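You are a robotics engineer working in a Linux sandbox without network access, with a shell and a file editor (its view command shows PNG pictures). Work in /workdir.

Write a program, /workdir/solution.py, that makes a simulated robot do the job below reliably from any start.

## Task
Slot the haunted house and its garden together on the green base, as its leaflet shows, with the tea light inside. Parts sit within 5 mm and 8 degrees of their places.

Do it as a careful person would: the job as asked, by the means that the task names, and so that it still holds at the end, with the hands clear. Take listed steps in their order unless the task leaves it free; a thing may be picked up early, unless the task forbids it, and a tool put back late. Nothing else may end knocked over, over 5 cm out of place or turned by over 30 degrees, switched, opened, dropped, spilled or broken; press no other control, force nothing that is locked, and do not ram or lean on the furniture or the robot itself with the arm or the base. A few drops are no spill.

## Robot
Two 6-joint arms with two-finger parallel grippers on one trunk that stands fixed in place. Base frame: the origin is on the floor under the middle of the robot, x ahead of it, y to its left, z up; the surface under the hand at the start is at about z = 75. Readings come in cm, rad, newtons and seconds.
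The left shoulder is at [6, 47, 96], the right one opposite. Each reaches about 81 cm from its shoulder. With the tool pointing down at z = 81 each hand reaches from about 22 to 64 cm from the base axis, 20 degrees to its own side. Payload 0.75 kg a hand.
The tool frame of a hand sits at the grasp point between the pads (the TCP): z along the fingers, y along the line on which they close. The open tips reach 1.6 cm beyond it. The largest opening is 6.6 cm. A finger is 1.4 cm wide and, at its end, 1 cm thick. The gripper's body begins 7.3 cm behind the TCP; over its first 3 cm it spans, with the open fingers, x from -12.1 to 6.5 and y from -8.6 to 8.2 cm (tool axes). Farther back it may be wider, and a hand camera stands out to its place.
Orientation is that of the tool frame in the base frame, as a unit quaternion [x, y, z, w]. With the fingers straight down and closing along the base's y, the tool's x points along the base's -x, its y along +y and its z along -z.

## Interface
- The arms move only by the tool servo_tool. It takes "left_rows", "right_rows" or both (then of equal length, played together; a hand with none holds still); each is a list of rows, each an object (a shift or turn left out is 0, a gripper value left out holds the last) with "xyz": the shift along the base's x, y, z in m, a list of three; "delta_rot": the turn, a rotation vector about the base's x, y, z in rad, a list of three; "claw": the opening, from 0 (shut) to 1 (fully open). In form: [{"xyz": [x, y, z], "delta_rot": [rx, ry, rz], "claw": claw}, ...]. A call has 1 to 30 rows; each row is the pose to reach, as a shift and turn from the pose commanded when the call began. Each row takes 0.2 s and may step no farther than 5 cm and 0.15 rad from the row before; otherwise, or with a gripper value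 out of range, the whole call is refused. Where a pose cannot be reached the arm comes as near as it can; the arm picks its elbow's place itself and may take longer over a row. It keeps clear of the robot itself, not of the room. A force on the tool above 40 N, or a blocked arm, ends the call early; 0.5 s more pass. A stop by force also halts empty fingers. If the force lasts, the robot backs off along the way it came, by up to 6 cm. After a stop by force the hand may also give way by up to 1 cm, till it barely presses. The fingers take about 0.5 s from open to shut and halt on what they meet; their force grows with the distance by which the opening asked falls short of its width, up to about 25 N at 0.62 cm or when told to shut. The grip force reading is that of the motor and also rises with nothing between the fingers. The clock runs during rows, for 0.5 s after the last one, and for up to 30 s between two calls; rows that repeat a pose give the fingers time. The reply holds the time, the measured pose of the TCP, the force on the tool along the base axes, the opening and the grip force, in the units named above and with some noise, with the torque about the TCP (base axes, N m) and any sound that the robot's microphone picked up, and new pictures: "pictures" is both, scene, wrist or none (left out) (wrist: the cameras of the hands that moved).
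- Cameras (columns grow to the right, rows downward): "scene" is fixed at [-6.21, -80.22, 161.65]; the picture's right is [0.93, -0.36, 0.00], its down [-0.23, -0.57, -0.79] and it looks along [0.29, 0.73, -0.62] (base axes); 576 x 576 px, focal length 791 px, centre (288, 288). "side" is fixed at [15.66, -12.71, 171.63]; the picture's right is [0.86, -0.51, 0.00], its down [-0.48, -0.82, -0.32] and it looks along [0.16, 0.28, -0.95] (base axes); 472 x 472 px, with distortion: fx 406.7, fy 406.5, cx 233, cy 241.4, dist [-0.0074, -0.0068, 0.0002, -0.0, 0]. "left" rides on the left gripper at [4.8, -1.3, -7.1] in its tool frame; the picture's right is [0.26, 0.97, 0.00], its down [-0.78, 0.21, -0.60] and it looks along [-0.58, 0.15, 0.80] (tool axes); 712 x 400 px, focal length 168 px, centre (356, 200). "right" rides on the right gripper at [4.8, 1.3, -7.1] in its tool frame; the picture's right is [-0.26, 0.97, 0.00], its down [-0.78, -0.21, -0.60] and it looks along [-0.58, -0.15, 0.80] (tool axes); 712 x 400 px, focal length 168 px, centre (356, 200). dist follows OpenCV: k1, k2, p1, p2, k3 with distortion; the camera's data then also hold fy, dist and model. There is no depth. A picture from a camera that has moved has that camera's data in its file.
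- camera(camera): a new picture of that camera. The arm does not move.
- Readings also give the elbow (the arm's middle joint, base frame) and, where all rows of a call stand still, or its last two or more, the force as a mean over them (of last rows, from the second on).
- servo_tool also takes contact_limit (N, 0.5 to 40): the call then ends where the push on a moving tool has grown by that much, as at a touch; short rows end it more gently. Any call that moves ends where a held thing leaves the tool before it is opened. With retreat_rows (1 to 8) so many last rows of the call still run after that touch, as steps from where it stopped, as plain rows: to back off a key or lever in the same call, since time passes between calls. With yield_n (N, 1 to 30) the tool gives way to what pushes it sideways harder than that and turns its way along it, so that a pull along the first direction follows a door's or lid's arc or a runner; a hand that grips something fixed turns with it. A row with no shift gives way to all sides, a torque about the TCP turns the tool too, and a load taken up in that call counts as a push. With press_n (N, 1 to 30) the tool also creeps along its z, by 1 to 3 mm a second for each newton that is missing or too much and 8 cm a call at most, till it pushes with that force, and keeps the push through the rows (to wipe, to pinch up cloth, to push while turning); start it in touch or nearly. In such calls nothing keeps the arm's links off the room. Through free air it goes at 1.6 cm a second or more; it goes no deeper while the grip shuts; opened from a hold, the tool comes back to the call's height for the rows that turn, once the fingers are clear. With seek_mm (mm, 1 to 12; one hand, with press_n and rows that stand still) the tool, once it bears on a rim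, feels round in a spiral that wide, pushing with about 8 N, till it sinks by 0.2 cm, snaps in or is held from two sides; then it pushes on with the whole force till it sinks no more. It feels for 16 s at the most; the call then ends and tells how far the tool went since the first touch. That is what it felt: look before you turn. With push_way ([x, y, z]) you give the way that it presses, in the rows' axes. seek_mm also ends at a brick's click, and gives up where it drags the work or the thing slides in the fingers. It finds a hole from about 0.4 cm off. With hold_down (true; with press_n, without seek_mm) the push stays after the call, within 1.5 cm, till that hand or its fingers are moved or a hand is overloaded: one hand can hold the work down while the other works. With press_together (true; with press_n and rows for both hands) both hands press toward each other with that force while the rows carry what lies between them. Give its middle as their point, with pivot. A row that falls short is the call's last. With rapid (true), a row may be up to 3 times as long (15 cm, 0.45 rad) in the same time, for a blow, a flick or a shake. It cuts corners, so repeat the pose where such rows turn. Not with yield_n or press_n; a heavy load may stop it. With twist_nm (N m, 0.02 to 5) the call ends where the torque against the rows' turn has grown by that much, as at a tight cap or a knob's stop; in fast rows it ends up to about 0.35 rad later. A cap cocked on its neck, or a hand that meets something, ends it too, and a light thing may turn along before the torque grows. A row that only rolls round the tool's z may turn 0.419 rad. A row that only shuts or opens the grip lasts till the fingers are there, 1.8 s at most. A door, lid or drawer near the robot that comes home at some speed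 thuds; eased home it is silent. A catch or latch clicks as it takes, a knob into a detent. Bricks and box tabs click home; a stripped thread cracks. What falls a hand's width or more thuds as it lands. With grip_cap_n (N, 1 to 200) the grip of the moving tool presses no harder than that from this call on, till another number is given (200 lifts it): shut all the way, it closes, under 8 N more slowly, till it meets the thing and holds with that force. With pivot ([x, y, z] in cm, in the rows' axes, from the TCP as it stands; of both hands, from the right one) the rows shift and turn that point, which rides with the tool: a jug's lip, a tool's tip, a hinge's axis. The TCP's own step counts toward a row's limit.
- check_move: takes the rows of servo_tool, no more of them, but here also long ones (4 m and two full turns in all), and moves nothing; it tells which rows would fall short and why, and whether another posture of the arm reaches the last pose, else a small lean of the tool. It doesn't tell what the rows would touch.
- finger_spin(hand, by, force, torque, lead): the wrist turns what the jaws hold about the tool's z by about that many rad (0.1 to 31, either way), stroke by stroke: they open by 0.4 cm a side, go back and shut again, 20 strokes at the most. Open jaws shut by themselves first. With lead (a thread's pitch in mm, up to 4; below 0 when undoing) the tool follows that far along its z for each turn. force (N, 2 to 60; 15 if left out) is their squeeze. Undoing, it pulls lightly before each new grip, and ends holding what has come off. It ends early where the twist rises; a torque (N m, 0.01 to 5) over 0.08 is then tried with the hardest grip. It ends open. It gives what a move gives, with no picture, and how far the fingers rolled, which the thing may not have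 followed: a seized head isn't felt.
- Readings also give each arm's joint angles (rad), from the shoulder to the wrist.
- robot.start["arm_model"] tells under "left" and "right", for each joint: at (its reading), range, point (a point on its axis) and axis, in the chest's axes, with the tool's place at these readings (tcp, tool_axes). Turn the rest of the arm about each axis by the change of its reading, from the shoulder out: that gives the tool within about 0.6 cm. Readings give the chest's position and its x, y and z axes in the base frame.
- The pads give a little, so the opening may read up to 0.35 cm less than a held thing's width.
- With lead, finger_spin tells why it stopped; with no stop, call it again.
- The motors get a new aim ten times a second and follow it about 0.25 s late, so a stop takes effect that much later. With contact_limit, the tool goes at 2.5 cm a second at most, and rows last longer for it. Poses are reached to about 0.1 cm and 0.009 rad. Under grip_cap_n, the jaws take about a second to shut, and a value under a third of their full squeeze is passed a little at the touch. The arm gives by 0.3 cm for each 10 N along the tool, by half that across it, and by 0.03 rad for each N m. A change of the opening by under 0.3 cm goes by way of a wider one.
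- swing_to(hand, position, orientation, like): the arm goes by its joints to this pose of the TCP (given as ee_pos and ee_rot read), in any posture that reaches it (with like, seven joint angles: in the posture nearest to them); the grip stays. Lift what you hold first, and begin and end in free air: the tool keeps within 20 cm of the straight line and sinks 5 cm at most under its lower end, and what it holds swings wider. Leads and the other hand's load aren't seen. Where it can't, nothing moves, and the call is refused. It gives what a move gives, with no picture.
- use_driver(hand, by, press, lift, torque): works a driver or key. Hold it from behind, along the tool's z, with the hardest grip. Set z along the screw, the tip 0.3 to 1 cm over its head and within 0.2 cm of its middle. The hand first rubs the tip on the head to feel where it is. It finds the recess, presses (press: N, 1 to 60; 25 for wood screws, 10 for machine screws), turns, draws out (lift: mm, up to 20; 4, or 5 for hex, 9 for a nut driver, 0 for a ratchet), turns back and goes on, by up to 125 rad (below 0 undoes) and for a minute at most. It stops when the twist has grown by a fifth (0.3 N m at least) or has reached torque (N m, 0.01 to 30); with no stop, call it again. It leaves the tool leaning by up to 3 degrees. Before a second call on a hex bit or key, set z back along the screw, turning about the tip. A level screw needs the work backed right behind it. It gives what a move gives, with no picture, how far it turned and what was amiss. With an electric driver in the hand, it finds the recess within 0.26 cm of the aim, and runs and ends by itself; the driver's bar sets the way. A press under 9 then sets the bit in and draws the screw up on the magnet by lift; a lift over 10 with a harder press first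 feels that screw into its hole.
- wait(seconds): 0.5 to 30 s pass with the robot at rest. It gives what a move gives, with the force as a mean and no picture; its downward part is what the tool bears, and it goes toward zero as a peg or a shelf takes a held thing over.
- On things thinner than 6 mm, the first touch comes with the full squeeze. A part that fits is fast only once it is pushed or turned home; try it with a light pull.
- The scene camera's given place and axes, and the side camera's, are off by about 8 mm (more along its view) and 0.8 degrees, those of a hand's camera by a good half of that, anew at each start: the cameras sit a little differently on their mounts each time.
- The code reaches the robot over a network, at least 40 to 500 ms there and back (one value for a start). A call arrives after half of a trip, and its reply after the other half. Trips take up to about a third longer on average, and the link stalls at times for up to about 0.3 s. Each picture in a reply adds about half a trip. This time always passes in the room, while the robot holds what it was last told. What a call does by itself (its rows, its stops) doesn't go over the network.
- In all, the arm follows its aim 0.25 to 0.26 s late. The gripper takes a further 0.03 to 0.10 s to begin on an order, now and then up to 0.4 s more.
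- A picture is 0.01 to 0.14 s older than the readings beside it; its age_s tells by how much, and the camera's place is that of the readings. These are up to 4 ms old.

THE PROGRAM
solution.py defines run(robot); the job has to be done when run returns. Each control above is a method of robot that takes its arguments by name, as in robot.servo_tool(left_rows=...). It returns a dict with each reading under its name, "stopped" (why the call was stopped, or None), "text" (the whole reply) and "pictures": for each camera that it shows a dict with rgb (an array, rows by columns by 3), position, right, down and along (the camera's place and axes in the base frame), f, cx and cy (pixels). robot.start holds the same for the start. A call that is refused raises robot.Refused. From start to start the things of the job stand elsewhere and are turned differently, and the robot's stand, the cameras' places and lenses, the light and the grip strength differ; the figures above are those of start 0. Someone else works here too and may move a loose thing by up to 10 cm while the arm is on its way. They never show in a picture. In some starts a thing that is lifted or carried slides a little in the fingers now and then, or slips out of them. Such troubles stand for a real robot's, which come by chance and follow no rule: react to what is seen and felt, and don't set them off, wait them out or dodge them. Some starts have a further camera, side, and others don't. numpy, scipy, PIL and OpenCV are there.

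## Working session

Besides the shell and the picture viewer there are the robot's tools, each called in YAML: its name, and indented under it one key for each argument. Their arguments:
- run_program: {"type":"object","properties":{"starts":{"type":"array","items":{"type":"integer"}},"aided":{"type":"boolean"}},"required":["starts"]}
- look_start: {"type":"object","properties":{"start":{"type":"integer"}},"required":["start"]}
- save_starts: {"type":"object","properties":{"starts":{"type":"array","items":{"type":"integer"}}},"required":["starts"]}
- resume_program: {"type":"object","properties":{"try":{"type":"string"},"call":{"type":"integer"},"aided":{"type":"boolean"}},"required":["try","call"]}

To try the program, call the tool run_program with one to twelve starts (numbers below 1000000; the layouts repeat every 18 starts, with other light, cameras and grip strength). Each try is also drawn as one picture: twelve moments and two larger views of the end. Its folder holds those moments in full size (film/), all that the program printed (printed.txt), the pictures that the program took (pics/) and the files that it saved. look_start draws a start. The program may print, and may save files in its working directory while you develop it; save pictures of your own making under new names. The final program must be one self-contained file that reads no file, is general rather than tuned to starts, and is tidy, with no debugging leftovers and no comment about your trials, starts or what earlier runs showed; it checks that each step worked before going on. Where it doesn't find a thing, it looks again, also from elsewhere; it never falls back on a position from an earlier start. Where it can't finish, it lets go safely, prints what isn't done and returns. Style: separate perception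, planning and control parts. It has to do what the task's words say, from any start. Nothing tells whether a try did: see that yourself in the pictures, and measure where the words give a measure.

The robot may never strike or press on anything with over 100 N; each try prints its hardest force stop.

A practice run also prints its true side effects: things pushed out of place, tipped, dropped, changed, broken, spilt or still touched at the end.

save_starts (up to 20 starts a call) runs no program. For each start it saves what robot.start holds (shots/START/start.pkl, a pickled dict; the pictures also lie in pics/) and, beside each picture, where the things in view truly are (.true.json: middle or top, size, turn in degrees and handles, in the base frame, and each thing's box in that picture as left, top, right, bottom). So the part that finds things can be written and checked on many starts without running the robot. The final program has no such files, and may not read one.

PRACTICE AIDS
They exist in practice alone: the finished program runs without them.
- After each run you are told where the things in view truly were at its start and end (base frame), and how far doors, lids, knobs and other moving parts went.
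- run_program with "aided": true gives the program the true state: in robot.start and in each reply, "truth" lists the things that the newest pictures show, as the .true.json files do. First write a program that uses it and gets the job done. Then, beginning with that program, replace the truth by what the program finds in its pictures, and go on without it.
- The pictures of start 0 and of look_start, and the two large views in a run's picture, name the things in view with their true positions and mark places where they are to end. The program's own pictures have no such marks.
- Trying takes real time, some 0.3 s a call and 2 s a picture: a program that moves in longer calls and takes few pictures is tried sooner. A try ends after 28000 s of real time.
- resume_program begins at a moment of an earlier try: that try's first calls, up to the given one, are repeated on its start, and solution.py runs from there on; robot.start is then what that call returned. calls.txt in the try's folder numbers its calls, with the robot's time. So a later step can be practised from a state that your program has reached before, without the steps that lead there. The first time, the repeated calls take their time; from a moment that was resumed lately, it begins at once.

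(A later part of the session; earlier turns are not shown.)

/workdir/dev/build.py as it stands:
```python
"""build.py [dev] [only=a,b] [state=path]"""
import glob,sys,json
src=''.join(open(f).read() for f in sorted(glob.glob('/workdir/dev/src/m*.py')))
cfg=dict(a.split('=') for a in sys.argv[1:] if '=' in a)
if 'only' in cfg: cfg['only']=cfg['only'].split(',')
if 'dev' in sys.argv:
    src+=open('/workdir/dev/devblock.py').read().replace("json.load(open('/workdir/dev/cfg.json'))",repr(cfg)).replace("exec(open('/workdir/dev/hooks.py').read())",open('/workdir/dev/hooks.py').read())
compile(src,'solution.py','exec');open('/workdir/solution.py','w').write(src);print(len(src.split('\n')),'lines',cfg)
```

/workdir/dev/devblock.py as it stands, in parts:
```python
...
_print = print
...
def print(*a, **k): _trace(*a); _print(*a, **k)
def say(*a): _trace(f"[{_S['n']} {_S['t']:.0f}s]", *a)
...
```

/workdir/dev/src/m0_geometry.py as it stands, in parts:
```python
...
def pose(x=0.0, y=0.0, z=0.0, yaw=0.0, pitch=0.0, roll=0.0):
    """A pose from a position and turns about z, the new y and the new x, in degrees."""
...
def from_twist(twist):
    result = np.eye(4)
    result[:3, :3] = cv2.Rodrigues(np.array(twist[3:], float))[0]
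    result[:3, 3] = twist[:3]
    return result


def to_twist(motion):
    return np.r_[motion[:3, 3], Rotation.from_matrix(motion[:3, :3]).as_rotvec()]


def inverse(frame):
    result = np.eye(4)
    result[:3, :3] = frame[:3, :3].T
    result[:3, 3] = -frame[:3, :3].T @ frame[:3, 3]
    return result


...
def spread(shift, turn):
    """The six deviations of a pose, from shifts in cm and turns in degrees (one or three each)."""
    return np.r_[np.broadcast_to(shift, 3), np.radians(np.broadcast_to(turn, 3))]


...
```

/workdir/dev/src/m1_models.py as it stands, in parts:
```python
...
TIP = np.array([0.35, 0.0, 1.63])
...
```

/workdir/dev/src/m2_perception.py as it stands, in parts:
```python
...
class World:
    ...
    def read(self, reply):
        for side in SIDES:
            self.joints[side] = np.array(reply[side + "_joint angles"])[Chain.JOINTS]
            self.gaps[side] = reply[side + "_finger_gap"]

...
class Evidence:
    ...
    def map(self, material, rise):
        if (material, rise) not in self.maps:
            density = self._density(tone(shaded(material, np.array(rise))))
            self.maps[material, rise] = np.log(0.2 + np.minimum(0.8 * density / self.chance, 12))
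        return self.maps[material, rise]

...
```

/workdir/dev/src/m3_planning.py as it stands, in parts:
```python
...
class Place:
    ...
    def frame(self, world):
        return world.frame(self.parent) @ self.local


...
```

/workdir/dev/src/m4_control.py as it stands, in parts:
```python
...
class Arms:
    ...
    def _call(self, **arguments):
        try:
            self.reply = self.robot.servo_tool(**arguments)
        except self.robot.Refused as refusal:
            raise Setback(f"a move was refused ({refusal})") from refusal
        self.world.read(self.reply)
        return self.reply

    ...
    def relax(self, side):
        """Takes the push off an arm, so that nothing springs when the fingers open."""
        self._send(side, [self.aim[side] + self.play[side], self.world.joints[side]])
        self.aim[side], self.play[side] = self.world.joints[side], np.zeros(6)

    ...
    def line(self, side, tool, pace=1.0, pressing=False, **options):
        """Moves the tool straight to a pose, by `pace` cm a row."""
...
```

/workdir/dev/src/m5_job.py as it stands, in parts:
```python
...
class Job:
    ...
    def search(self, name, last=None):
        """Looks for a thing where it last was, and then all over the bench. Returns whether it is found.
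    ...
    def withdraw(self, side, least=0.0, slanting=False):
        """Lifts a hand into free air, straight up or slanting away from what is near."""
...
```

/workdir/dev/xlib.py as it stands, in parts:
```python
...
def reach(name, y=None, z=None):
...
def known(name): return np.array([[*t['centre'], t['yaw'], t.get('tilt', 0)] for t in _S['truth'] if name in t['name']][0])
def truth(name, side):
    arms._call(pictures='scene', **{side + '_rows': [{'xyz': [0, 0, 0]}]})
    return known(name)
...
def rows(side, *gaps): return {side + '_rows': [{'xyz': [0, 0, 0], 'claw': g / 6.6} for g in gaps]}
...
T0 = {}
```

resume_program:
  try: "030_start75"
  call: 38
  aided: true

```text
start 75: the program ran to its end; ended at 172 s after 29 calls; force stops 0; side effects: none; picture: runs/034_start75/film.png
truly, at the start (base frame, cm): slotted lawn base middle [32.7, 16.2, 75.7], turned -88.0 degrees; rear house wall middle [47.5, 39.5, 81.2], turned -90.0 degrees; door house wall middle [43.3, 39.5, 81.2], turned -90.0 degrees; short house wall middle [39.1, 39.5, 78.8], turned -90.0 degrees; short house wall middle [34.9, 39.5, 78.8], turned -90.0 degrees; plywood bat middle [35.8, -12.8, 77.2], turned -90.0 degrees; forked tree middle [44.2, -4.8, 80.9], turned -90.0 degrees; tall tree middle [44.2, -13.4, 80.9], turned -90.0 degrees; plywood moon middle [48.4, -9.0, 81.5], turned -90.0 degrees; plywood ghost middle [40.0, -13.0, 78.8], turned -90.0 degrees; plywood gravestone middle [35.8, -4.8, 77.9], turned -90.0 degrees; picket fence middle [30.7, 39.5, 77.4], turned -90.0 degrees; picket fence middle [26.5, 39.5, 77.4], turned -90.0 degrees; garden gate middle [40.0, -4.8, 78.3], turned -90.0 degrees; wooden pumpkin middle [24.1, -15.5,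 76.8], turned -108.0 degrees; wooden pumpkin middle [47.6, -19.3, 76.3], turned 131.0 degrees
truly, at the end (base frame, cm): slotted lawn base middle [32.7, 16.2, 75.7], turned -88.0 degrees; rear house wall middle [47.5, 39.5, 81.2], turned -90.0 degrees; door house wall middle [43.3, 39.5, 81.2], turned -90.0 degrees; short house wall middle [39.1, 39.5, 78.8], turned -90.0 degrees; short house wall middle [34.9, 39.5, 78.8], turned -90.0 degrees; plywood bat middle [35.8, -12.8, 77.2], turned -90.0 degrees; forked tree middle [44.2, -4.8, 80.9], turned -90.0 degrees; tall tree middle [44.2, -13.4, 80.9], turned -90.0 degrees; plywood moon middle [48.4, -9.1, 81.5], turned -90.0 degrees; plywood ghost middle [40.0, -13.0, 78.8], turned -90.0 degrees; plywood gravestone middle [35.8, -4.8, 77.9], turned -90.0 degrees; picket fence middle [30.7, 39.5, 77.4], turned -90.0 degrees; picket fence middle [26.5, 39.5, 77.4], turned -90.0 degrees; garden gate middle [40.0, -4.8, 78.3], turned -90.0 degrees; wooden pumpkin middle [24.1, -15.5, 76.8], turned -108.0 degrees; wooden pumpkin middle [47.6, -19.3, 76.3], turned 131.0 degrees
```

```bash
cd /workdir; cat dev/results.txt
```

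```text
XX 8.6,full moon 0 dy 0.02 r 0.1 y -0.1 mv -0.08 g 33.5 pull -3.4 rise 0.29 [0. 0. 0. 0. 0.] [ 0.  -0.1  0.4  0.   0. ] 
XX 8.6,full moon 1 dy 0.08 r -1.2 y 0.5 mv -0.14 g 32.7 pull -15.7 rise 0.03 [-0.1 -0.1  0.  -2.   2. ] [-0.2 -0.2  0.  -3.   1. ] STUCK
XX 8.6,full moon 0 dy -0.09 r 0.8 y -0.2 mv 0.08 g 33.1 pull -3.2 rise 0.42 [ 0.  -0.1  0.1  0.   0. ] [0.  0.  0.7 0.  0. ] 
XX 8.6,full moon 1 dy -0.10 r 0.9 y -0.4 mv 0.05 g 33.3 pull -3.1 rise 0.45 [0. 0. 0. 0. 0.] [0.  0.1 0.6 0.  0. ] 
XX 8.6,full moon 2 dy -0.01 r 0.3 y 0.2 mv 0.00 g 32.8 pull -1.7 rise 0.40 [0. 0. 0. 0. 0.] [0.  0.  0.5 0.  0. ] 
XX 8.6,full moon 0 dy 0.04 r -0.1 y 0.0 mv -0.13 g 33.3 pull -2.3 rise 0.39 [ 0.  -0.1  0.   0.   0. ] [ 0.  -0.1  0.5  0.   0. ] 
XX 8.6,full moon 1 dy 0.09 r 0.5 y 0.3 mv 0.02 g 33.0 pull -2.9 rise 0.46 [-0.1  0.   0.   0.   1. ] [-0.1  0.   0.7  0.   1. ] 
XX 8.6,full moon 2 dy 0.08 r -0.5 y 0.5 mv -0.19 g 33.2 pull -1.8 rise 0.64 [0. 0. 0. 0. 1.] [0.1 0.  0.8 0.  1. ] 
```

```bash
cd /workdir; cat > dev/x36.py <<'EOF'
q = open('/workdir/dev/queue.txt').read().split(); open('/workdir/dev/queue.txt', 'w').write(' '.join(q[1:]))
rng = np.random.default_rng(len(q) + int(time.time()))
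exec(open('/workdir/dev/xlib.py').read())
def out(line): say(line); _print(line, file=open('/workdir/dev/results.txt', 'a'))
at = [None]
def cycle(name, y, z, mode, n, bias=0.08, br=-0.8):
    if at[0] != (name, y, z):
        if at[0]: job.withdraw(at[1])
        at[:] = (name, y, z), *reach(name, y, z)
    _, side, T = at; t0 = T0.setdefault(name, truth(name, side)); mvs = []; gs = []
    for k in range(n):
        arms.line(side, T @ pose(*TIP) @ from_twist(rng.standard_normal(6) * spread((0.1, 0.05, 0.05), (0.5, 0.5, 0.7)) + [0, bias, 0, np.radians(br), 0, 0]) @ pose(*-TIP))
        a = world.frame(side)
        if mode == 'full': arms._call(**rows(side, 0, 0))
        elif mode[0] == 's':
            arms._call(**rows(side, float(mode[1:]), float(mode[1:]))); gs.append((world.gaps[side], arms.reply[side + '_gripper_force']))
            arms.relax(side); arms._call(**rows(side, 0, 0))
        else: arms._call(grip_cap_n=float(mode), **rows(side, 0, 0)); gs.append(arms.reply[side + '_gripper_force'])
        mvs.append(to_twist(inverse(a) @ world.frame(side))[1])
        last = k % 2 == 1 or k == n - 1
        arms._call(grip_cap_n=200, **rows(side, 1.9, 1.9), **(dict(pictures='scene') if last else {}))
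        t = known(name) - t0
        bad = last and (abs(t[3]) > 1.5 or abs(t[0]) > 0.25 or abs(t[2]) > 0.3)
        if bad: break
    out(f"XX {name[:4]} z {z} {mode}: {k + 1} grips, {'STUCK' if bad else 'fine'} {t} mv {np.array(mvs)} {gs[:8]}")
    return bad
for item in q[0].split(';'):
    name, y, z, mode, n = item.split(',')
    if cycle({'m': 'moon', 'f': 'forked tree'}[name], float(y), float(z), mode, int(n)): break
job.withdraw(at[1])
EOF
echo "m,0,8.6,s0.36,20;m,0,8.6,4,20;m,0,8.6,full,20 m,0,3.5,full,20;m,0,8.6,s0.2,20;m,0,8.6,full,20" > dev/queue.txt; rm -f dev/results.txt
python3 dev/build.py dev exp=/workdir/dev/x36.py state=/workdir/runs/030_start75/state_38.pkl
```

```text
2802 lines {'exp': '/workdir/dev/x36.py', 'state': '/workdir/runs/030_start75/state_38.pkl'}
```

resume_program:
  try: "030_start75"
  call: 38
  aided: true

```text
start 75: the program ran to its end; ended at 283 s after 120 calls; force stops 0; side effects: none; picture: runs/035_start75/film.png
truly, at the start (base frame, cm): slotted lawn base middle [32.7, 16.2, 75.7], turned -88.0 degrees; rear house wall middle [47.5, 39.5, 81.2], turned -90.0 degrees; door house wall middle [43.3, 39.5, 81.2], turned -90.0 degrees; short house wall middle [39.1, 39.5, 78.8], turned -90.0 degrees; short house wall middle [34.9, 39.5, 78.8], turned -90.0 degrees; plywood bat middle [35.8, -12.8, 77.2], turned -90.0 degrees; forked tree middle [44.2, -4.8, 80.9], turned -90.0 degrees; tall tree middle [44.2, -13.4, 80.9], turned -90.0 degrees; plywood moon middle [48.4, -9.0, 81.5], turned -90.0 degrees; plywood ghost middle [40.0, -13.0, 78.8], turned -90.0 degrees; plywood gravestone middle [35.8, -4.8, 77.9], turned -90.0 degrees; picket fence middle [30.7, 39.5, 77.4], turned -90.0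 degrees; picket fence middle [26.5, 39.5, 77.4], turned -90.0 degrees; garden gate middle [40.0, -4.8, 78.3], turned -90.0 degrees; wooden pumpkin middle [24.1, -15.5, 76.8], turned -108.0 degrees; wooden pumpkin middle [47.6, -19.3, 76.3], turned 131.0 degrees
truly, at the end (base frame, cm): slotted lawn base middle [32.7, 16.2, 75.7], turned -88.0 degrees; rear house wall middle [47.5, 39.5, 81.2], turned -90.0 degrees; door house wall middle [43.3, 39.5, 81.2], turned -90.0 degrees; short house wall middle [39.1, 39.5, 78.8], turned -90.0 degrees; short house wall middle [34.9, 39.5, 78.8], turned -90.0 degrees; plywood bat middle [35.8, -12.8, 77.2], turned -90.0 degrees; forked tree middle [44.2, -4.8, 80.9], turned -90.0 degrees; tall tree middle [44.2, -13.4, 80.9], turned -90.0 degrees; plywood moon middle [48.3, -9.1, 81.5], turned -93.0 degrees; plywood ghost middle [40.0, -13.0, 78.8], turned -90.0 degrees; plywood gravestone middle [35.8, -4.8, 77.9], turned -90.0 degrees; picket fence middle [30.7, 39.5, 77.4], turned -90.0 degrees; picket fence middle [26.5, 39.5, 77.4], turned -90.0 degrees; garden gate middle [40.0, -4.8, 78.3], turned -90.0 degrees; wooden pumpkin middle [24.1, -15.5, 76.8], turned -108.0 degrees; wooden pumpkin middle [47.6, -19.3, 76.3], turned 131.0 degrees
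```

resume_program:
  try: "030_start75"
  call: 38
  aided: true

```text
start 75: the program ran to its end; ended at 374 s after 195 calls; force stops 0; side effects: none; picture: runs/036_start75/film.png
truly, at the start (base frame, cm): slotted lawn base middle [32.7, 16.2, 75.7], turned -88.0 degrees; rear house wall middle [47.5, 39.5, 81.2], turned -90.0 degrees; door house wall middle [43.3, 39.5, 81.2], turned -90.0 degrees; short house wall middle [39.1, 39.5, 78.8], turned -90.0 degrees; short house wall middle [34.9, 39.5, 78.8], turned -90.0 degrees; plywood bat middle [35.8, -12.8, 77.2], turned -90.0 degrees; forked tree middle [44.2, -4.8, 80.9], turned -90.0 degrees; tall tree middle [44.2, -13.4, 80.9], turned -90.0 degrees; plywood moon middle [48.4, -9.0, 81.5], turned -90.0 degrees; plywood ghost middle [40.0, -13.0, 78.8], turned -90.0 degrees; plywood gravestone middle [35.8, -4.8, 77.9], turned -90.0 degrees; picket fence middle [30.7, 39.5, 77.4], turned -90.0 degrees; picket fence middle [26.5, 39.5, 77.4], turned -90.0 degrees; garden gate middle [40.0, -4.8, 78.3], turned -90.0 degrees; wooden pumpkin middle [24.1, -15.5, 76.8], turned -108.0 degrees; wooden pumpkin middle [47.6, -19.3, 76.3], turned 131.0 degrees
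truly, at the end (base frame, cm): slotted lawn base middle [32.7, 16.2, 75.7], turned -88.0 degrees; rear house wall middle [47.5, 39.5, 81.2], turned -90.0 degrees; door house wall middle [43.3, 39.5, 81.2], turned -90.0 degrees; short house wall middle [39.1, 39.5, 78.8], turned -90.0 degrees; short house wall middle [34.9, 39.5, 78.8], turned -90.0 degrees; plywood bat middle [35.8, -12.8, 77.2], turned -90.0 degrees; forked tree middle [44.2, -4.8, 80.9], turned -90.0 degrees; tall tree middle [44.2, -13.4, 80.9], turned -90.0 degrees; plywood moon middle [48.3, -9.1, 81.5], turned -93.0 degrees; plywood ghost middle [40.0, -13.0, 78.8], turned -90.0 degrees; plywood gravestone middle [35.8, -4.8, 77.9], turned -90.0 degrees; picket fence middle [30.7, 39.5, 77.4], turned -90.0 degrees; picket fence middle [26.5, 39.5, 77.4], turned -90.0 degrees; garden gate middle [40.0, -4.8, 78.3], turned -90.0 degrees; wooden pumpkin middle [24.1, -15.5, 76.8], turned -108.0 degrees; wooden pumpkin middle [47.6, -19.3, 76.3], turned 131.0 degrees
```

```bash
cd /workdir; cat dev/results.txt
```

```text
XX moon z 8.6 s0.36: 20 grips, fine [0. 0. 0. 0. 0.] mv [-0.01 -0.16 -0.32 -0.46 -0.23 -0.2  -0.15 -0.02 -0.01 -0.25 -0.2  -0.   -0.15 -0.13 -0.22 -0.26 -0.5  -0.36 -0.21 -0.26] [(0.37, 0.0), (0.45, 0.0), (0.44, 0.1), (0.41, 1.1), (0.35, 0.3), (0.4, 0.0), (0.35, 2.2), (0.3, 2.0)]
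XX moon z 8.6 4: 4 grips, STUCK [-0.1 -0.1  0.  -3.   2. ] mv [ 0.   -0.34 -0.28 -0.  ] [5.5, 5.7, 5.1, 5.2]
XX moon z 3.5 full: 20 grips, fine [ 0.  -0.1  0.   0.   0. ] mv [-0.3  -0.3  -0.4  -0.08 -0.29 -0.3  -0.31 -0.16 -0.57 -0.32 -0.31 -0.28 -0.28 -0.24 -0.53 -0.33 -0.61 -0.24 -0.32 -0.67] []
XX moon z 8.6 s0.2: 20 grips, fine [0. 0. 0. 0. 0.] mv [-0.19  0.01 -0.37 -0.09 -0.08 -0.03 -0.3  -0.11 -0.27  0.05 -0.44 -0.05  0.02 -0.44  0.08 -0.35  0.   -0.36 -0.06  0.05] [(0.27, 5.4), (0.24, 32.8), (0.24, 32.8), (0.31, 4.1), (0.22, 33.0), (0.27, 4.1), (0.23, 33.0), (0.23, 32.7)]
XX moon z 8.6 full: 6 grips, STUCK [-0.1 -0.1  0.  -3.   2. ] mv [-0.54 -0.24 -0.51 -0.09 -0.19 -0.19] []
```

```bash
cd /workdir; python3 - <<'EOF'
s=open('dev/x36.py').read()
s=s.replace("name, y, z, mode, n = item.split(',')","name, y, z, mode, n, *more = item.split(',')").replace("mode, int(n)): break","mode, int(n), *map(float, more)): break").replace("mv {np.array(mvs)} {gs[:8]}","bias {bias} {br} mv {np.array(mvs[-6:])} mean {np.mean(mvs):.2f}")
open('dev/x36.py','w').write(s)
EOF
echo "m,0,8.6,s0.38,40;f,-1.75,6.3,full,20,0,1;f,-1.75,6.3,full,20,0.1,-1;f,-1.75,6.3,full,20,-0.1,1;f,-1.75,6.3,full,20,0,0;m,0,8.6,full,20" > dev/queue.txt; rm -f dev/results.txt
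python3 dev/build.py dev exp=/workdir/dev/x36.py state=/workdir/runs/030_start77/state_57.pkl; for r in 026_start77 026_start81; do grep -A14 "===== forked" runs/$r/trace.txt | cut -c1-200; done
```

```text
2802 lines {'exp': '/workdir/dev/x36.py', 'state': '/workdir/runs/030_start77/state_57.pkl'}
[337 717s] ===== forked tree 
[337 717s] take forked tree right lean 18 pinch [0.   1.75 6.3 ] at [54.93 -9.8  76.43] tilt 0 -> base False
[340 727s]    look r: base (197, 0.7) F (73, 0.89)  in base [ 11.62 -21.83  -0.03] [-0.01 -0.02 -0.05] 
[341 730s]     settle 1 calls -> 0.5 [-0.21 -0.08  0.16] [ 0.37 -0.1   0.01]
[342 733s]     line True asked [ 0.07  0.25 -4.19] got [-0.18  0.26 -4.47] force [-1.6, -1.4, 0.6] gap 1.84
[343 734s]     settle 1 calls -> 0.5 [ 0.02  0.02 -0.07] [-0.59 -0.15  0.41]
[344 735s]   grip -> 0.00 gap 0.28 force 32.7
[346 737s]     line True asked [0.  0.  1.6] got [-0.04 -0.1   0.03] force [-4.9, -0.5, -25.2] gap 0.28
[347 738s]     line True asked [-0.36  0.1   1.57] got [ 0.02 -0.1  -0.02] force [21.9, 12.4, -12.4] gap 0.27
[348 739s]     line True asked [0.42 0.2  1.6 ] got [0.07 0.13 0.06] force [-7.5, -2.3, -12.4] gap 0.27
[349 741s]     line True asked [-0.85  0.06  1.52] got [-0.18 -0.19 -0.1 ] force [24.9, 15.2, -13.3] gap 0.27
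[350 742s]     line True asked [0.93 0.26 1.65] got [0.35 0.11 0.06] force [-13.4, -6.2, -9.6] gap 0.27
[351 744s]     line True asked [-0.22  0.14 -0.03] got [-0.15 -0.13  0.01] force [9.4, 3.1, 0.3] gap 0.27
[353 746s]   grip -> 1.90 gap 1.89 force 0.0
forked tree: it sticks
[288 605s] ===== forked tree 
[288 605s] take forked tree left lean 45 pinch [0.   1.75 6.3 ] at [49.23 -9.62 76.43] tilt 0 -> base True
[288 605s] park right
[292 622s]    look l: base (0, 0.0) F (76, 0.81)  in base [ 13.49 -21.64  -0.04] [ 0.02 -0.    5.32] 
[293 624s]     settle 1 calls -> 0.9 [-0.35  0.05 -0.04] [ 0.19 -0.27 -0.12]
[294 628s]     line True asked [ 0.05 -0.21 -3.83] got [-0.17 -0.11 -3.78] force [-6.2, 5.2, 1.1] gap 1.87
[296 630s]     settle 2 calls -> 0.9 [ 0.19 -0.08 -0.02] [0.79 0.83 0.23]
[297 631s]   grip -> 0.00 gap 0.27 force 29.8
[299 634s]     line True asked [0.  0.  1.6] got [-0.05  0.21 -0.  ] force [2.2, -5.3, -11.8] gap 0.26
[300 635s]     line True asked [ 0.45 -0.2   1.61] got [-0.01 -0.02  0.11] force [-7.1, 3.2, -6.9] gap 0.28
[302 637s]    look l: base (0, 0.0) F (58, 0.71)  in base [ 13.6  -20.74   1.59] [2.7  0.71 6.69] tip [0.04 1.76 6.5 ] lean 45 True 
[302 637s] put forked tree left base True [ 4.3 10.   0. ]
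[303 641s]    STOP stopped in row 4 (left hand): the force on the tool passed its limit at 40 N (the readings are from after the 
forked tree: the arm did not get through
forked tree: it is not in the fingers
```

resume_program:
  try: "030_start77"
  call: 57
  aided: true

```text
start 77: the program ran to its end; ended at 506 s after 272 calls; force stops 0; side effects: none; picture: runs/037_start77/film.png
truly, at the start (base frame, cm): slotted lawn base middle [42.6, 12.0, 75.7], turned -90.0 degrees; rear house wall middle [57.5, 34.5, 81.2], turned -90.0 degrees; door house wall middle [53.3, 34.5, 81.2], turned -90.0 degrees; short house wall middle [49.1, 34.5, 78.8], turned -90.0 degrees; short house wall middle [44.9, 34.5, 78.8], turned -90.0 degrees; plywood bat middle [45.8, -17.8, 77.2], turned -90.0 degrees; forked tree middle [54.2, -9.8, 80.9], turned -90.0 degrees; tall tree middle [54.2, -18.4, 80.9], turned -90.0 degrees; plywood moon middle [58.4, -14.0, 81.5], turned -90.0 degrees; plywood ghost middle [50.0, -18.0, 78.8], turned -90.0 degrees; plywood gravestone middle [45.8, -9.8, 77.9], turned -90.0 degrees; picket fence middle [40.7, 34.5, 77.4], turned -90.0 degrees; picket fence middle [36.5, 34.5, 77.4], turned -90.0 degrees; garden gate middle [50.0, -9.8, 78.3], turned -90.0 degrees; wooden pumpkin middle [65.3, -23.5, 76.4], turned -99.0 degrees; wooden pumpkin middle [63.6, -8.0, 76.3], turned -96.0 degrees
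truly, at the end (base frame, cm): slotted lawn base middle [42.6, 12.0, 75.7], turned -90.0 degrees; rear house wall middle [57.5, 34.5, 81.2], turned -90.0 degrees; door house wall middle [53.3, 34.5, 81.2], turned -90.0 degrees; short house wall middle [49.1, 34.5, 78.8], turned -90.0 degrees; short house wall middle [44.9, 34.5, 78.8], turned -90.0 degrees; plywood bat middle [45.8, -17.8, 77.2], turned -90.0 degrees; forked tree middle [54.5, -9.8, 80.9], turned -90.0 degrees; tall tree middle [54.2, -18.4, 80.9], turned -90.0 degrees; plywood moon middle [58.4, -14.0, 81.5], turned -90.0 degrees; plywood ghost middle [50.0, -18.0, 78.8], turned -90.0 degrees; plywood gravestone middle [45.8, -9.8, 77.9], turned -90.0 degrees; picket fence middle [40.7, 34.5, 77.4], turned -90.0 degrees; picket fence middle [36.5, 34.5, 77.4], turned -90.0 degrees; garden gate middle [50.0, -9.8, 78.3], turned -90.0 degrees; wooden pumpkin middle [65.3, -23.5, 76.4], turned -99.0 degrees; wooden pumpkin middle [63.6, -8.0, 76.3], turned -96.0 degrees
```

```bash
cd /workdir; cat dev/results.txt
```

```text
XX moon z 8.6 s0.38: 40 grips, fine [0. 0. 0. 0. 0.] bias 0.08 -0.8 mv [-0.23  0.14 -0.04 -0.08 -0.05 -0.09] mean -0.11
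XX fork z 6.3 full: 18 grips, STUCK [0.3 0.  0.  0.  1. ] bias 0.0 1.0 mv [-0.04  0.21 -0.12 -0.03 -0.    0.07] mean 0.08
```

```bash
cd /workdir; echo "f,-1.75,6.3,s0.38,70,0,1;f,-1.75,6.3,full,50,0,1" > dev/queue.txt; rm -f dev/results.txt
```

```text
(no output)
```

resume_program:
  try: "030_start77"
  call: 57
  aided: true

```text
start 77: the program ran to its end; ended at 592 s after 365 calls; force stops 0; side effects: none; picture: runs/038_start77/film.png
truly, at the start (base frame, cm): slotted lawn base middle [42.6, 12.0, 75.7], turned -90.0 degrees; rear house wall middle [57.5, 34.5, 81.2], turned -90.0 degrees; door house wall middle [53.3, 34.5, 81.2], turned -90.0 degrees; short house wall middle [49.1, 34.5, 78.8], turned -90.0 degrees; short house wall middle [44.9, 34.5, 78.8], turned -90.0 degrees; plywood bat middle [45.8, -17.8, 77.2], turned -90.0 degrees; forked tree middle [54.2, -9.8, 80.9], turned -90.0 degrees; tall tree middle [54.2, -18.4, 80.9], turned -90.0 degrees; plywood moon middle [58.4, -14.0, 81.5], turned -90.0 degrees; plywood ghost middle [50.0, -18.0, 78.8], turned -90.0 degrees; plywood gravestone middle [45.8, -9.8, 77.9], turned -90.0 degrees; picket fence middle [40.7, 34.5, 77.4], turned -90.0 degrees; picket fence middle [36.5, 34.5, 77.4], turned -90.0 degrees; garden gate middle [50.0, -9.8, 78.3], turned -90.0 degrees; wooden pumpkin middle [65.3, -23.5, 76.4], turned -99.0 degrees; wooden pumpkin middle [63.6, -8.0, 76.3], turned -96.0 degrees
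truly, at the end (base frame, cm): slotted lawn base middle [42.6, 12.0, 75.7], turned -90.0 degrees; rear house wall middle [57.5, 34.5, 81.2], turned -90.0 degrees; door house wall middle [53.3, 34.5, 81.2], turned -90.0 degrees; short house wall middle [49.1, 34.5, 78.8], turned -90.0 degrees; short house wall middle [44.9, 34.5, 78.8], turned -90.0 degrees; plywood bat middle [45.8, -17.8, 77.2], turned -90.0 degrees; forked tree middle [54.1, -9.9, 80.9], turned -92.0 degrees; tall tree middle [54.2, -18.4, 80.9], turned -90.0 degrees; plywood moon middle [58.4, -14.0, 81.5], turned -90.0 degrees; plywood ghost middle [50.0, -18.0, 78.8], turned -90.0 degrees; plywood gravestone middle [45.8, -9.8, 77.9], turned -90.0 degrees; picket fence middle [40.7, 34.5, 77.4], turned -90.0 degrees; picket fence middle [36.5, 34.5, 77.4], turned -90.0 degrees; garden gate middle [50.0, -9.8, 78.3], turned -90.0 degrees; wooden pumpkin middle [65.3, -23.5, 76.4], turned -99.0 degrees; wooden pumpkin middle [63.6, -8.0, 76.3], turned -96.0 degrees
```

```bash
cd /workdir; cat dev/results.txt; cat dev/s2.py | head -40
```

```text
XX fork z 6.3 s0.38: 70 grips, fine [ 0.  -0.1  0.   0.   0. ] bias 0.0 1.0 mv [ 0.2   0.22  0.41  0.4   0.07 -0.06] mean 0.20
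XX fork z 6.3 full: 2 grips, STUCK [-0.2 -0.1  0.  -2.   1. ] bias 0.0 1.0 mv [-0.09 -0.18] mean -0.13
import sys;sys.path.insert(0,'dev')
from lk import *
def show(r,n,name,jam=False):
    L=next(looks(r,[n]));w=world_of(L['after']);t=time.time()
    tr=plan_transfer(w,name,(),[final_place(name)] if jam else ())
    if tr is None: print(r,n,name,None,f'{time.time()-t:.1f}s');return w,None
    T=(tr.source if tr.source is not None else tr.place.frame(w))@tr.grip;T2=tr.place.frame(w)@tr.grip
    print(r,n,name,f'cost {tr.cost:.1f}',tr.side,'lean %.0f %.0f'%(angle_between(T[:3,2],-UP),angle_between(T2[:3,2],-UP)),'stretch %.3f %.3f'%(stretch(w.chains[tr.side],T),stretch(w.chains[tr.side],moved(T2,tr.place.entries[0]*UP))),apply(tr.grip,TIP),tr.place.parent,tr.place.final,tr.place.local[:3,3],f'{time.time()-t:.1f}s');return w,tr
show('25.70',23,'tea light');show('25.70',29,'tea light')
show('25.70',119,'first side wall');show('25.70',128,'first side wall')
show('25.59',295,'bat');show('25.59',362,'bat');show('25.59',362,'bat',True)
w,tr=show('25.61',323,'forked tree')
way=Descent(w,'forked tree',tr.place);t=time.time();r=Traveller(w,'left').any_route(way.top);print(r and len(r),time.time()-t)
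show('25.59',1000,'first pumpkin');show('16.68',60,'tea light') if 0 else 0
```

```bash
cd /workdir; cat > dev/u1.py <<'EOF'
import glob,re,numpy as np
rows=[]
for f in sorted(glob.glob('runs/02[56]_start*/trace.txt')):
    L=open(f).read().split('\n');name=None
    for i,l in enumerate(L):
        m=re.search(r'\] take (.*?) (left|right) lean (\d+).* at \[(.*?)\] tilt (\d+)',l)
        if m: name=m.group(1);z=m.group(4)
        if re.search(r'asked \[ ?-?0\. +-?0\. +1\.6\]',l):
            seq=[]
            for k in L[i:i+6]:
                m=re.search(r'line (\w+) asked \[(.*?)\] got \[(.*?)\] force \[(.*?)\]',k)
                if not m: break
                seq.append((float(m.group(3).split()[2]),float(m.group(4).split(',')[2])))
            rows.append((f[5:16],name,seq))
r=np.array([s[0] for _,_,s in rows if s]);print(len(r))
for lo,hi in((-1,.2),(.2,.5),(.5,.8),(.8,1.0),(1.0,1.2),(1.2,3)):
    m=(r[:,0]>=lo)&(r[:,0]<hi);print(lo,hi,m.sum(),np.sort(r[m,1])[:12])
for f,n,s in rows:
    if len(s)>1 or s[0][0]<0.6: print(f,n,s)
EOF
python3 dev/u1.py
```

```text
451
-1 0.2 12 [-25.2 -24.6 -23.4 -20.  -18.3 -17.4 -16.4 -15.  -14.1 -13.  -11.8  -8. ]
0.2 0.5 3 [-18.3  -9.9  -4.2]
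0.5 0.8 8 [-6.8 -5.  -4.7 -4.3 -4.1 -3.8 -2.8 -2.4]
0.8 1.0 10 [-6.3 -4.3 -4.  -3.6 -3.6 -3.6 -3.4 -3.2 -3.1 -2.3]
1.0 1.2 39 [-4.  -3.9 -3.9 -3.8 -3.8 -3.8 -3.6 -3.5 -3.5 -3.5 -3.4 -3.4]
1.2 3 379 [-4.5 -4.4 -4.4 -4.4 -4.3 -4.3 -4.2 -4.2 -4.2 -4.2 -4.1 -4.1]
025_start58 first pumpkin [(0.34, -4.2)]
025_start59 tea light [(0.54, -4.1)]
025_start59 first pumpkin [(0.13, -8.0)]
025_start71 gate [(0.43, -9.9), (0.45, -4.0)]
026_start75 moon [(0.19, -23.4), (-0.03, -10.4), (0.01, -10.3), (0.03, -12.5), (-0.05, -9.0), (0.07, 1.2)]
026_start75 moon [(0.09, -20.0), (0.02, -11.0), (-0.02, -10.0), (0.07, -6.7)]
026_start75 moon [(0.08, -16.4), (-0.03, -14.8), (0.06, -12.2), (0.02, -15.5), (0.05, -8.1)]
026_start75 moon [(0.01, -13.0), (0.07, -10.9), (-0.06, -12.2), (0.05, -6.3)]
026_start77 forked tree [(0.03, -25.2), (-0.02, -12.4), (0.06, -12.4), (-0.1, -13.3), (0.06, -9.6), (0.01, 0.3)]
026_start77 forked tree [(0.06, -24.6), (0.05, -10.8), (-0.12, -9.4), (0.1, -10.8), (0.04, -11.1), (-0.09, 0.6)]
026_start77 forked tree [(0.12, -15.0), (-0.06, -9.8), (0.04, -9.1), (0.06, -11.1), (-0.12, -5.9)]
026_start77 forked tree [(-0.01, -18.3), (-0.03, -10.2), (0.1, -10.3), (-1.46, -8.6)]
026_start81 forked tree [(-0.0, -11.8), (0.11, -6.9)]
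026_start81 forked tree [(0.15, -14.1), (-0.01, -8.2)]
026_start81 forked tree [(0.17, -17.4), (0.05, -11.6), (-0.01, -9.6), (0.05, -8.2)]
026_start81 forked tree [(0.39, -18.3), (0.07, -9.8), (0.02, -8.3)]
```

```bash
cd /workdir; for r in 026_start83 026_start84; do grep -B14 -A8 "did not get through" runs/$r/trace.txt | cut -c1-210; echo; done
```

```text
[244 569s]   grip -> 1.10 gap 1.09 force 0.1
[246 572s]    look r: base (270, 0.71) F (51, 0.74) | l: base (331, 0.81) F (85, 0.62)  in base [ 3.06  3.98 -0.01] [-0.34  0.37 90.03] 
[246 572s] ===== roof 
[246 572s] take roof left lean 0 pinch [0.   0.   0.74] at [49.83 15.89 79.96] tilt 0 -> base True
[248 577s]    look l: base (220, 0.92) F (216, 0.89)  in base [16.05  4.57  3.49] [  0.17  -0.12 -88.29] 
[249 579s]     settle 1 calls -> 0.3 [-0.07 -0.01 -0.08] [ 0.18 -0.29  0.29]
[250 581s]     line True asked [ 0.06 -0.   -1.98] got [ 0.07 -0.03 -1.84] force [-0.1, -0.2, 2.4] gap 1.93
[251 582s]    look l: base (222, 0.9) F (256, 0.89)  in base [16.06  4.58  3.47] [  0.15  -0.12 -88.25] [('l', 'leaflet', (72, 0.06))]
[251 582s]     settle 0 calls -> 0.8 [ 0.04 -0.    0.12] [ 0.03  0.01 -0.09]
[252 584s]   grip -> 0.00 gap 0.26 force 27.0
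[254 586s]     line True asked [0.  0.  1.6] got [-0.04 -0.01  1.21] force [0.4, -0.7, -3.5] gap 0.26
[256 588s]    look l: base (213, 0.92) F (211, 0.89)  in base [16.17  4.5   7.7 ] [  0.02  -0.07 -88.29] tip [0.02 0.02 0.78] lean 0 True 
[256 588s] put roof left base True [ 3.   0.  10.4]
[257 592s]    STOP stopped in row 9 (left hand): the held thing left the tool; the commanded pose is now the measured one
roof: the arm did not get through
[257 592s] search ('roof', array([43.9 , 12.74, 75.  ]))
[259 597s]    look l: base (342, 0.79) 
[261 602s]    look l: base (382, 0.75) [('l', 'leaflet', (53, 0.08))]
[261 602s]    find roof 2 True None [50.12 17.03 79.93] [  0.09  -0.06 -93.38] tilt 0 4.6s
[261 602s] take roof left lean 18 pinch [0.   0.   0.74] at [50.12 17.03 79.93] tilt 0 -> base True
[264 615s]    look l: base (26, 0.9) F (251, 0.88)  in base [16.21  5.75  3.44] [  0.12  -0.1  -92.83] [('l', 'leaflet', (129, 0.09))]
[265 617s]     settle 1 calls -> 0.4 [-0.06 -0.1   0.06] [ 0.12 -0.24 -0.1 ]
[266 619s]     line True asked [ 0.06 -0.1  -2.1 ] got [ 0.04 -0.1  -2.11] force [-0.4, -0.6, 1.9] gap 1.88

[216 465s]    look r: base (284, 0.7) F (54, 0.72) | l: base (290, 0.78) F (93, 0.63)  in base [ 3.05  4.06 -0.  ] [ 0.27  0.04 90.48] 
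[216 465s] ===== roof 
[216 465s] take roof left lean 9 pinch [0.   0.   0.74] at [53.9  15.34 79.93] tilt 0 -> base True
[218 471s]    look l: base (84, 0.87) F (203, 0.88)  in base [16.52 -0.14  3.44] [ -0.11  -0.04 -93.29] 
[219 473s]     settle 1 calls -> 0.6 [ 0.18 -0.14  0.16] [0.16 0.24 0.02]
[220 475s]     line True asked [-0.15 -0.13 -2.24] got [-0.27 -0.06 -2.41] force [-0.1, 0.2, 2.0] gap 1.89
[221 476s]    look l: base (123, 0.87) F (274, 0.83)  in base [16.6  -0.15  3.44] [ -0.08  -0.07 -93.27] 
[222 478s]     settle 1 calls -> 0.4 [-0.06  0.04 -0.05] [-0.07 -0.01 -0.29]
[223 479s]   grip -> 0.00 gap 0.22 force 33.3
[225 482s]     line True asked [0.  0.  1.6] got [-0.02  0.04  1.27] force [0.8, 0.3, -3.6] gap 0.22
[227 484s]    look l: base (92, 0.87) F (224, 0.87)  in base [16.62 -0.3   6.86] [ -0.01  -0.65 -93.57] tip [ 0.01 -0.03  0.65] lean 9 True 
[227 484s] put roof left base True [ 3.   0.  10.4]
[228 488s]    STOP stopped in row 8 (left hand): the held thing left the tool; the commanded pose is now the measured one
[228 488s]    TEXT heard: thud
roof: the arm did not get through
[228 488s] search ('roof', array([41.56, 14.67, 76.5 ]))
[230 490s]    look l: base (301, 0.79) 
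[232 495s]    look l: base (271, 0.86) [('l', 'first side wall', (59, 0.32))]
[232 495s]    find roof 2 True None [53.9  11.58 79.89] [  -0.04   -0.03 -124.69] tilt 0 5.7s
[232 495s] take roof left lean 9 pinch [0.   0.   0.74] at [53.9  11.58 79.89] tilt 0 -> base True
[234 508s]    look l: base (114, 0.88) F (224, 0.34)  in base [16.52 -3.89  3.39] [  -0.01   -0.08 -125.12] 
[234 508s]    find roof 1 False  3.8s
roof: it is not where it was
```

```bash
cd /workdir; for f in runs/01[56]_start*/trace.txt runs/02[56]_start*/trace.txt; do awk -v f=$f '/=====/{p=$0} /\] (take|put) /{q=$0} /left the tool|heard/{print f, substr(q,1,60), substr($0,1,90)}' $f; done | cut -c6-
```

```text
015_start44/trace.txt [475 944s] put moon right base True [  6.4 -10.3  -0. ] [499 982s]    TEXT heard: thud
016_start52/trace.txt [588 1143s] take moon right lean 27 pinch [0.  0.  8.6] at [ [599 1164s]    STOP stopped in row 4 (right hand): the held thing left the tool; the comma
016_start52/trace.txt [603 1172s] take moon right lean 28 pinch [0.  0.  8.6] at [ [611 1192s]    STOP stopped in row 5 (right hand): the held thing left the tool; the comma
016_start52/trace.txt [615 1199s] take moon right lean 28 pinch [0.  0.  8.6] at [ [628 1226s]    STOP stopped in row 4 (right hand): the held thing left the tool; the comma
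016_start52/trace.txt [632 1233s] take moon right lean 29 pinch [0.  0.  8.6] at [ [643 1256s]    STOP stopped in row 5 (right hand): the held thing left the tool; the comma
016_start56/trace.txt [230 550s] put roof left base True [ 3.  -0.  10.4] [231 554s]    STOP stopped in row 10 (left hand): the held thing left the tool; the comman
016_start56/trace.txt [230 550s] put roof left base True [ 3.  -0.  10.4] [231 554s]    TEXT heard: thud
025_start71/trace.txt [414 874s] put tall tree left forked tree True [0. 0. 0.] [415 888s]    TEXT heard: thud, thud
025_start71/trace.txt [427 937s] put tall tree left forked tree True [0. 0. 0.] [431 949s]    TEXT heard: thud
026_start75/trace.txt [536 1060s] put moon right base True [  6.4 -10.3   0. ] [537 1063s]    STOP stopped in row 5 (right hand): the held thing left the tool; the comma
026_start77/trace.txt [403 847s] put forked tree right base False [-7.4 -7.8  0. ] [405 853s]    STOP stopped in row 4 (right hand): the held thing left the tool; the comman
026_start81/trace.txt [302 637s] put forked tree left base True [ 4.3 10.   0. ] [305 643s]    STOP stopped in row 1 (left hand): the held thing left the tool; the command
026_start81/trace.txt [323 689s] put forked tree right base False [-7.4 -7.8  0. ] [324 693s]    STOP stopped in row 5 (right hand): the held thing left the tool; the comman
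026_start81/trace.txt [328 702s] take forked tree right lean 3 pinch [0.   1.75 6. [343 733s]    STOP stopped in row 5 (right hand): the held thing left the tool; the comman
026_start83/trace.txt [256 588s] put roof left base True [ 3.   0.  10.4] [257 592s]    STOP stopped in row 9 (left hand): the held thing left the tool; the command
026_start84/trace.txt [227 484s] put roof left base True [ 3.   0.  10.4] [228 488s]    STOP stopped in row 8 (left hand): the held thing left the tool; the command
026_start84/trace.txt [227 484s] put roof left base True [ 3.   0.  10.4] [228 488s]    TEXT heard: thud
```

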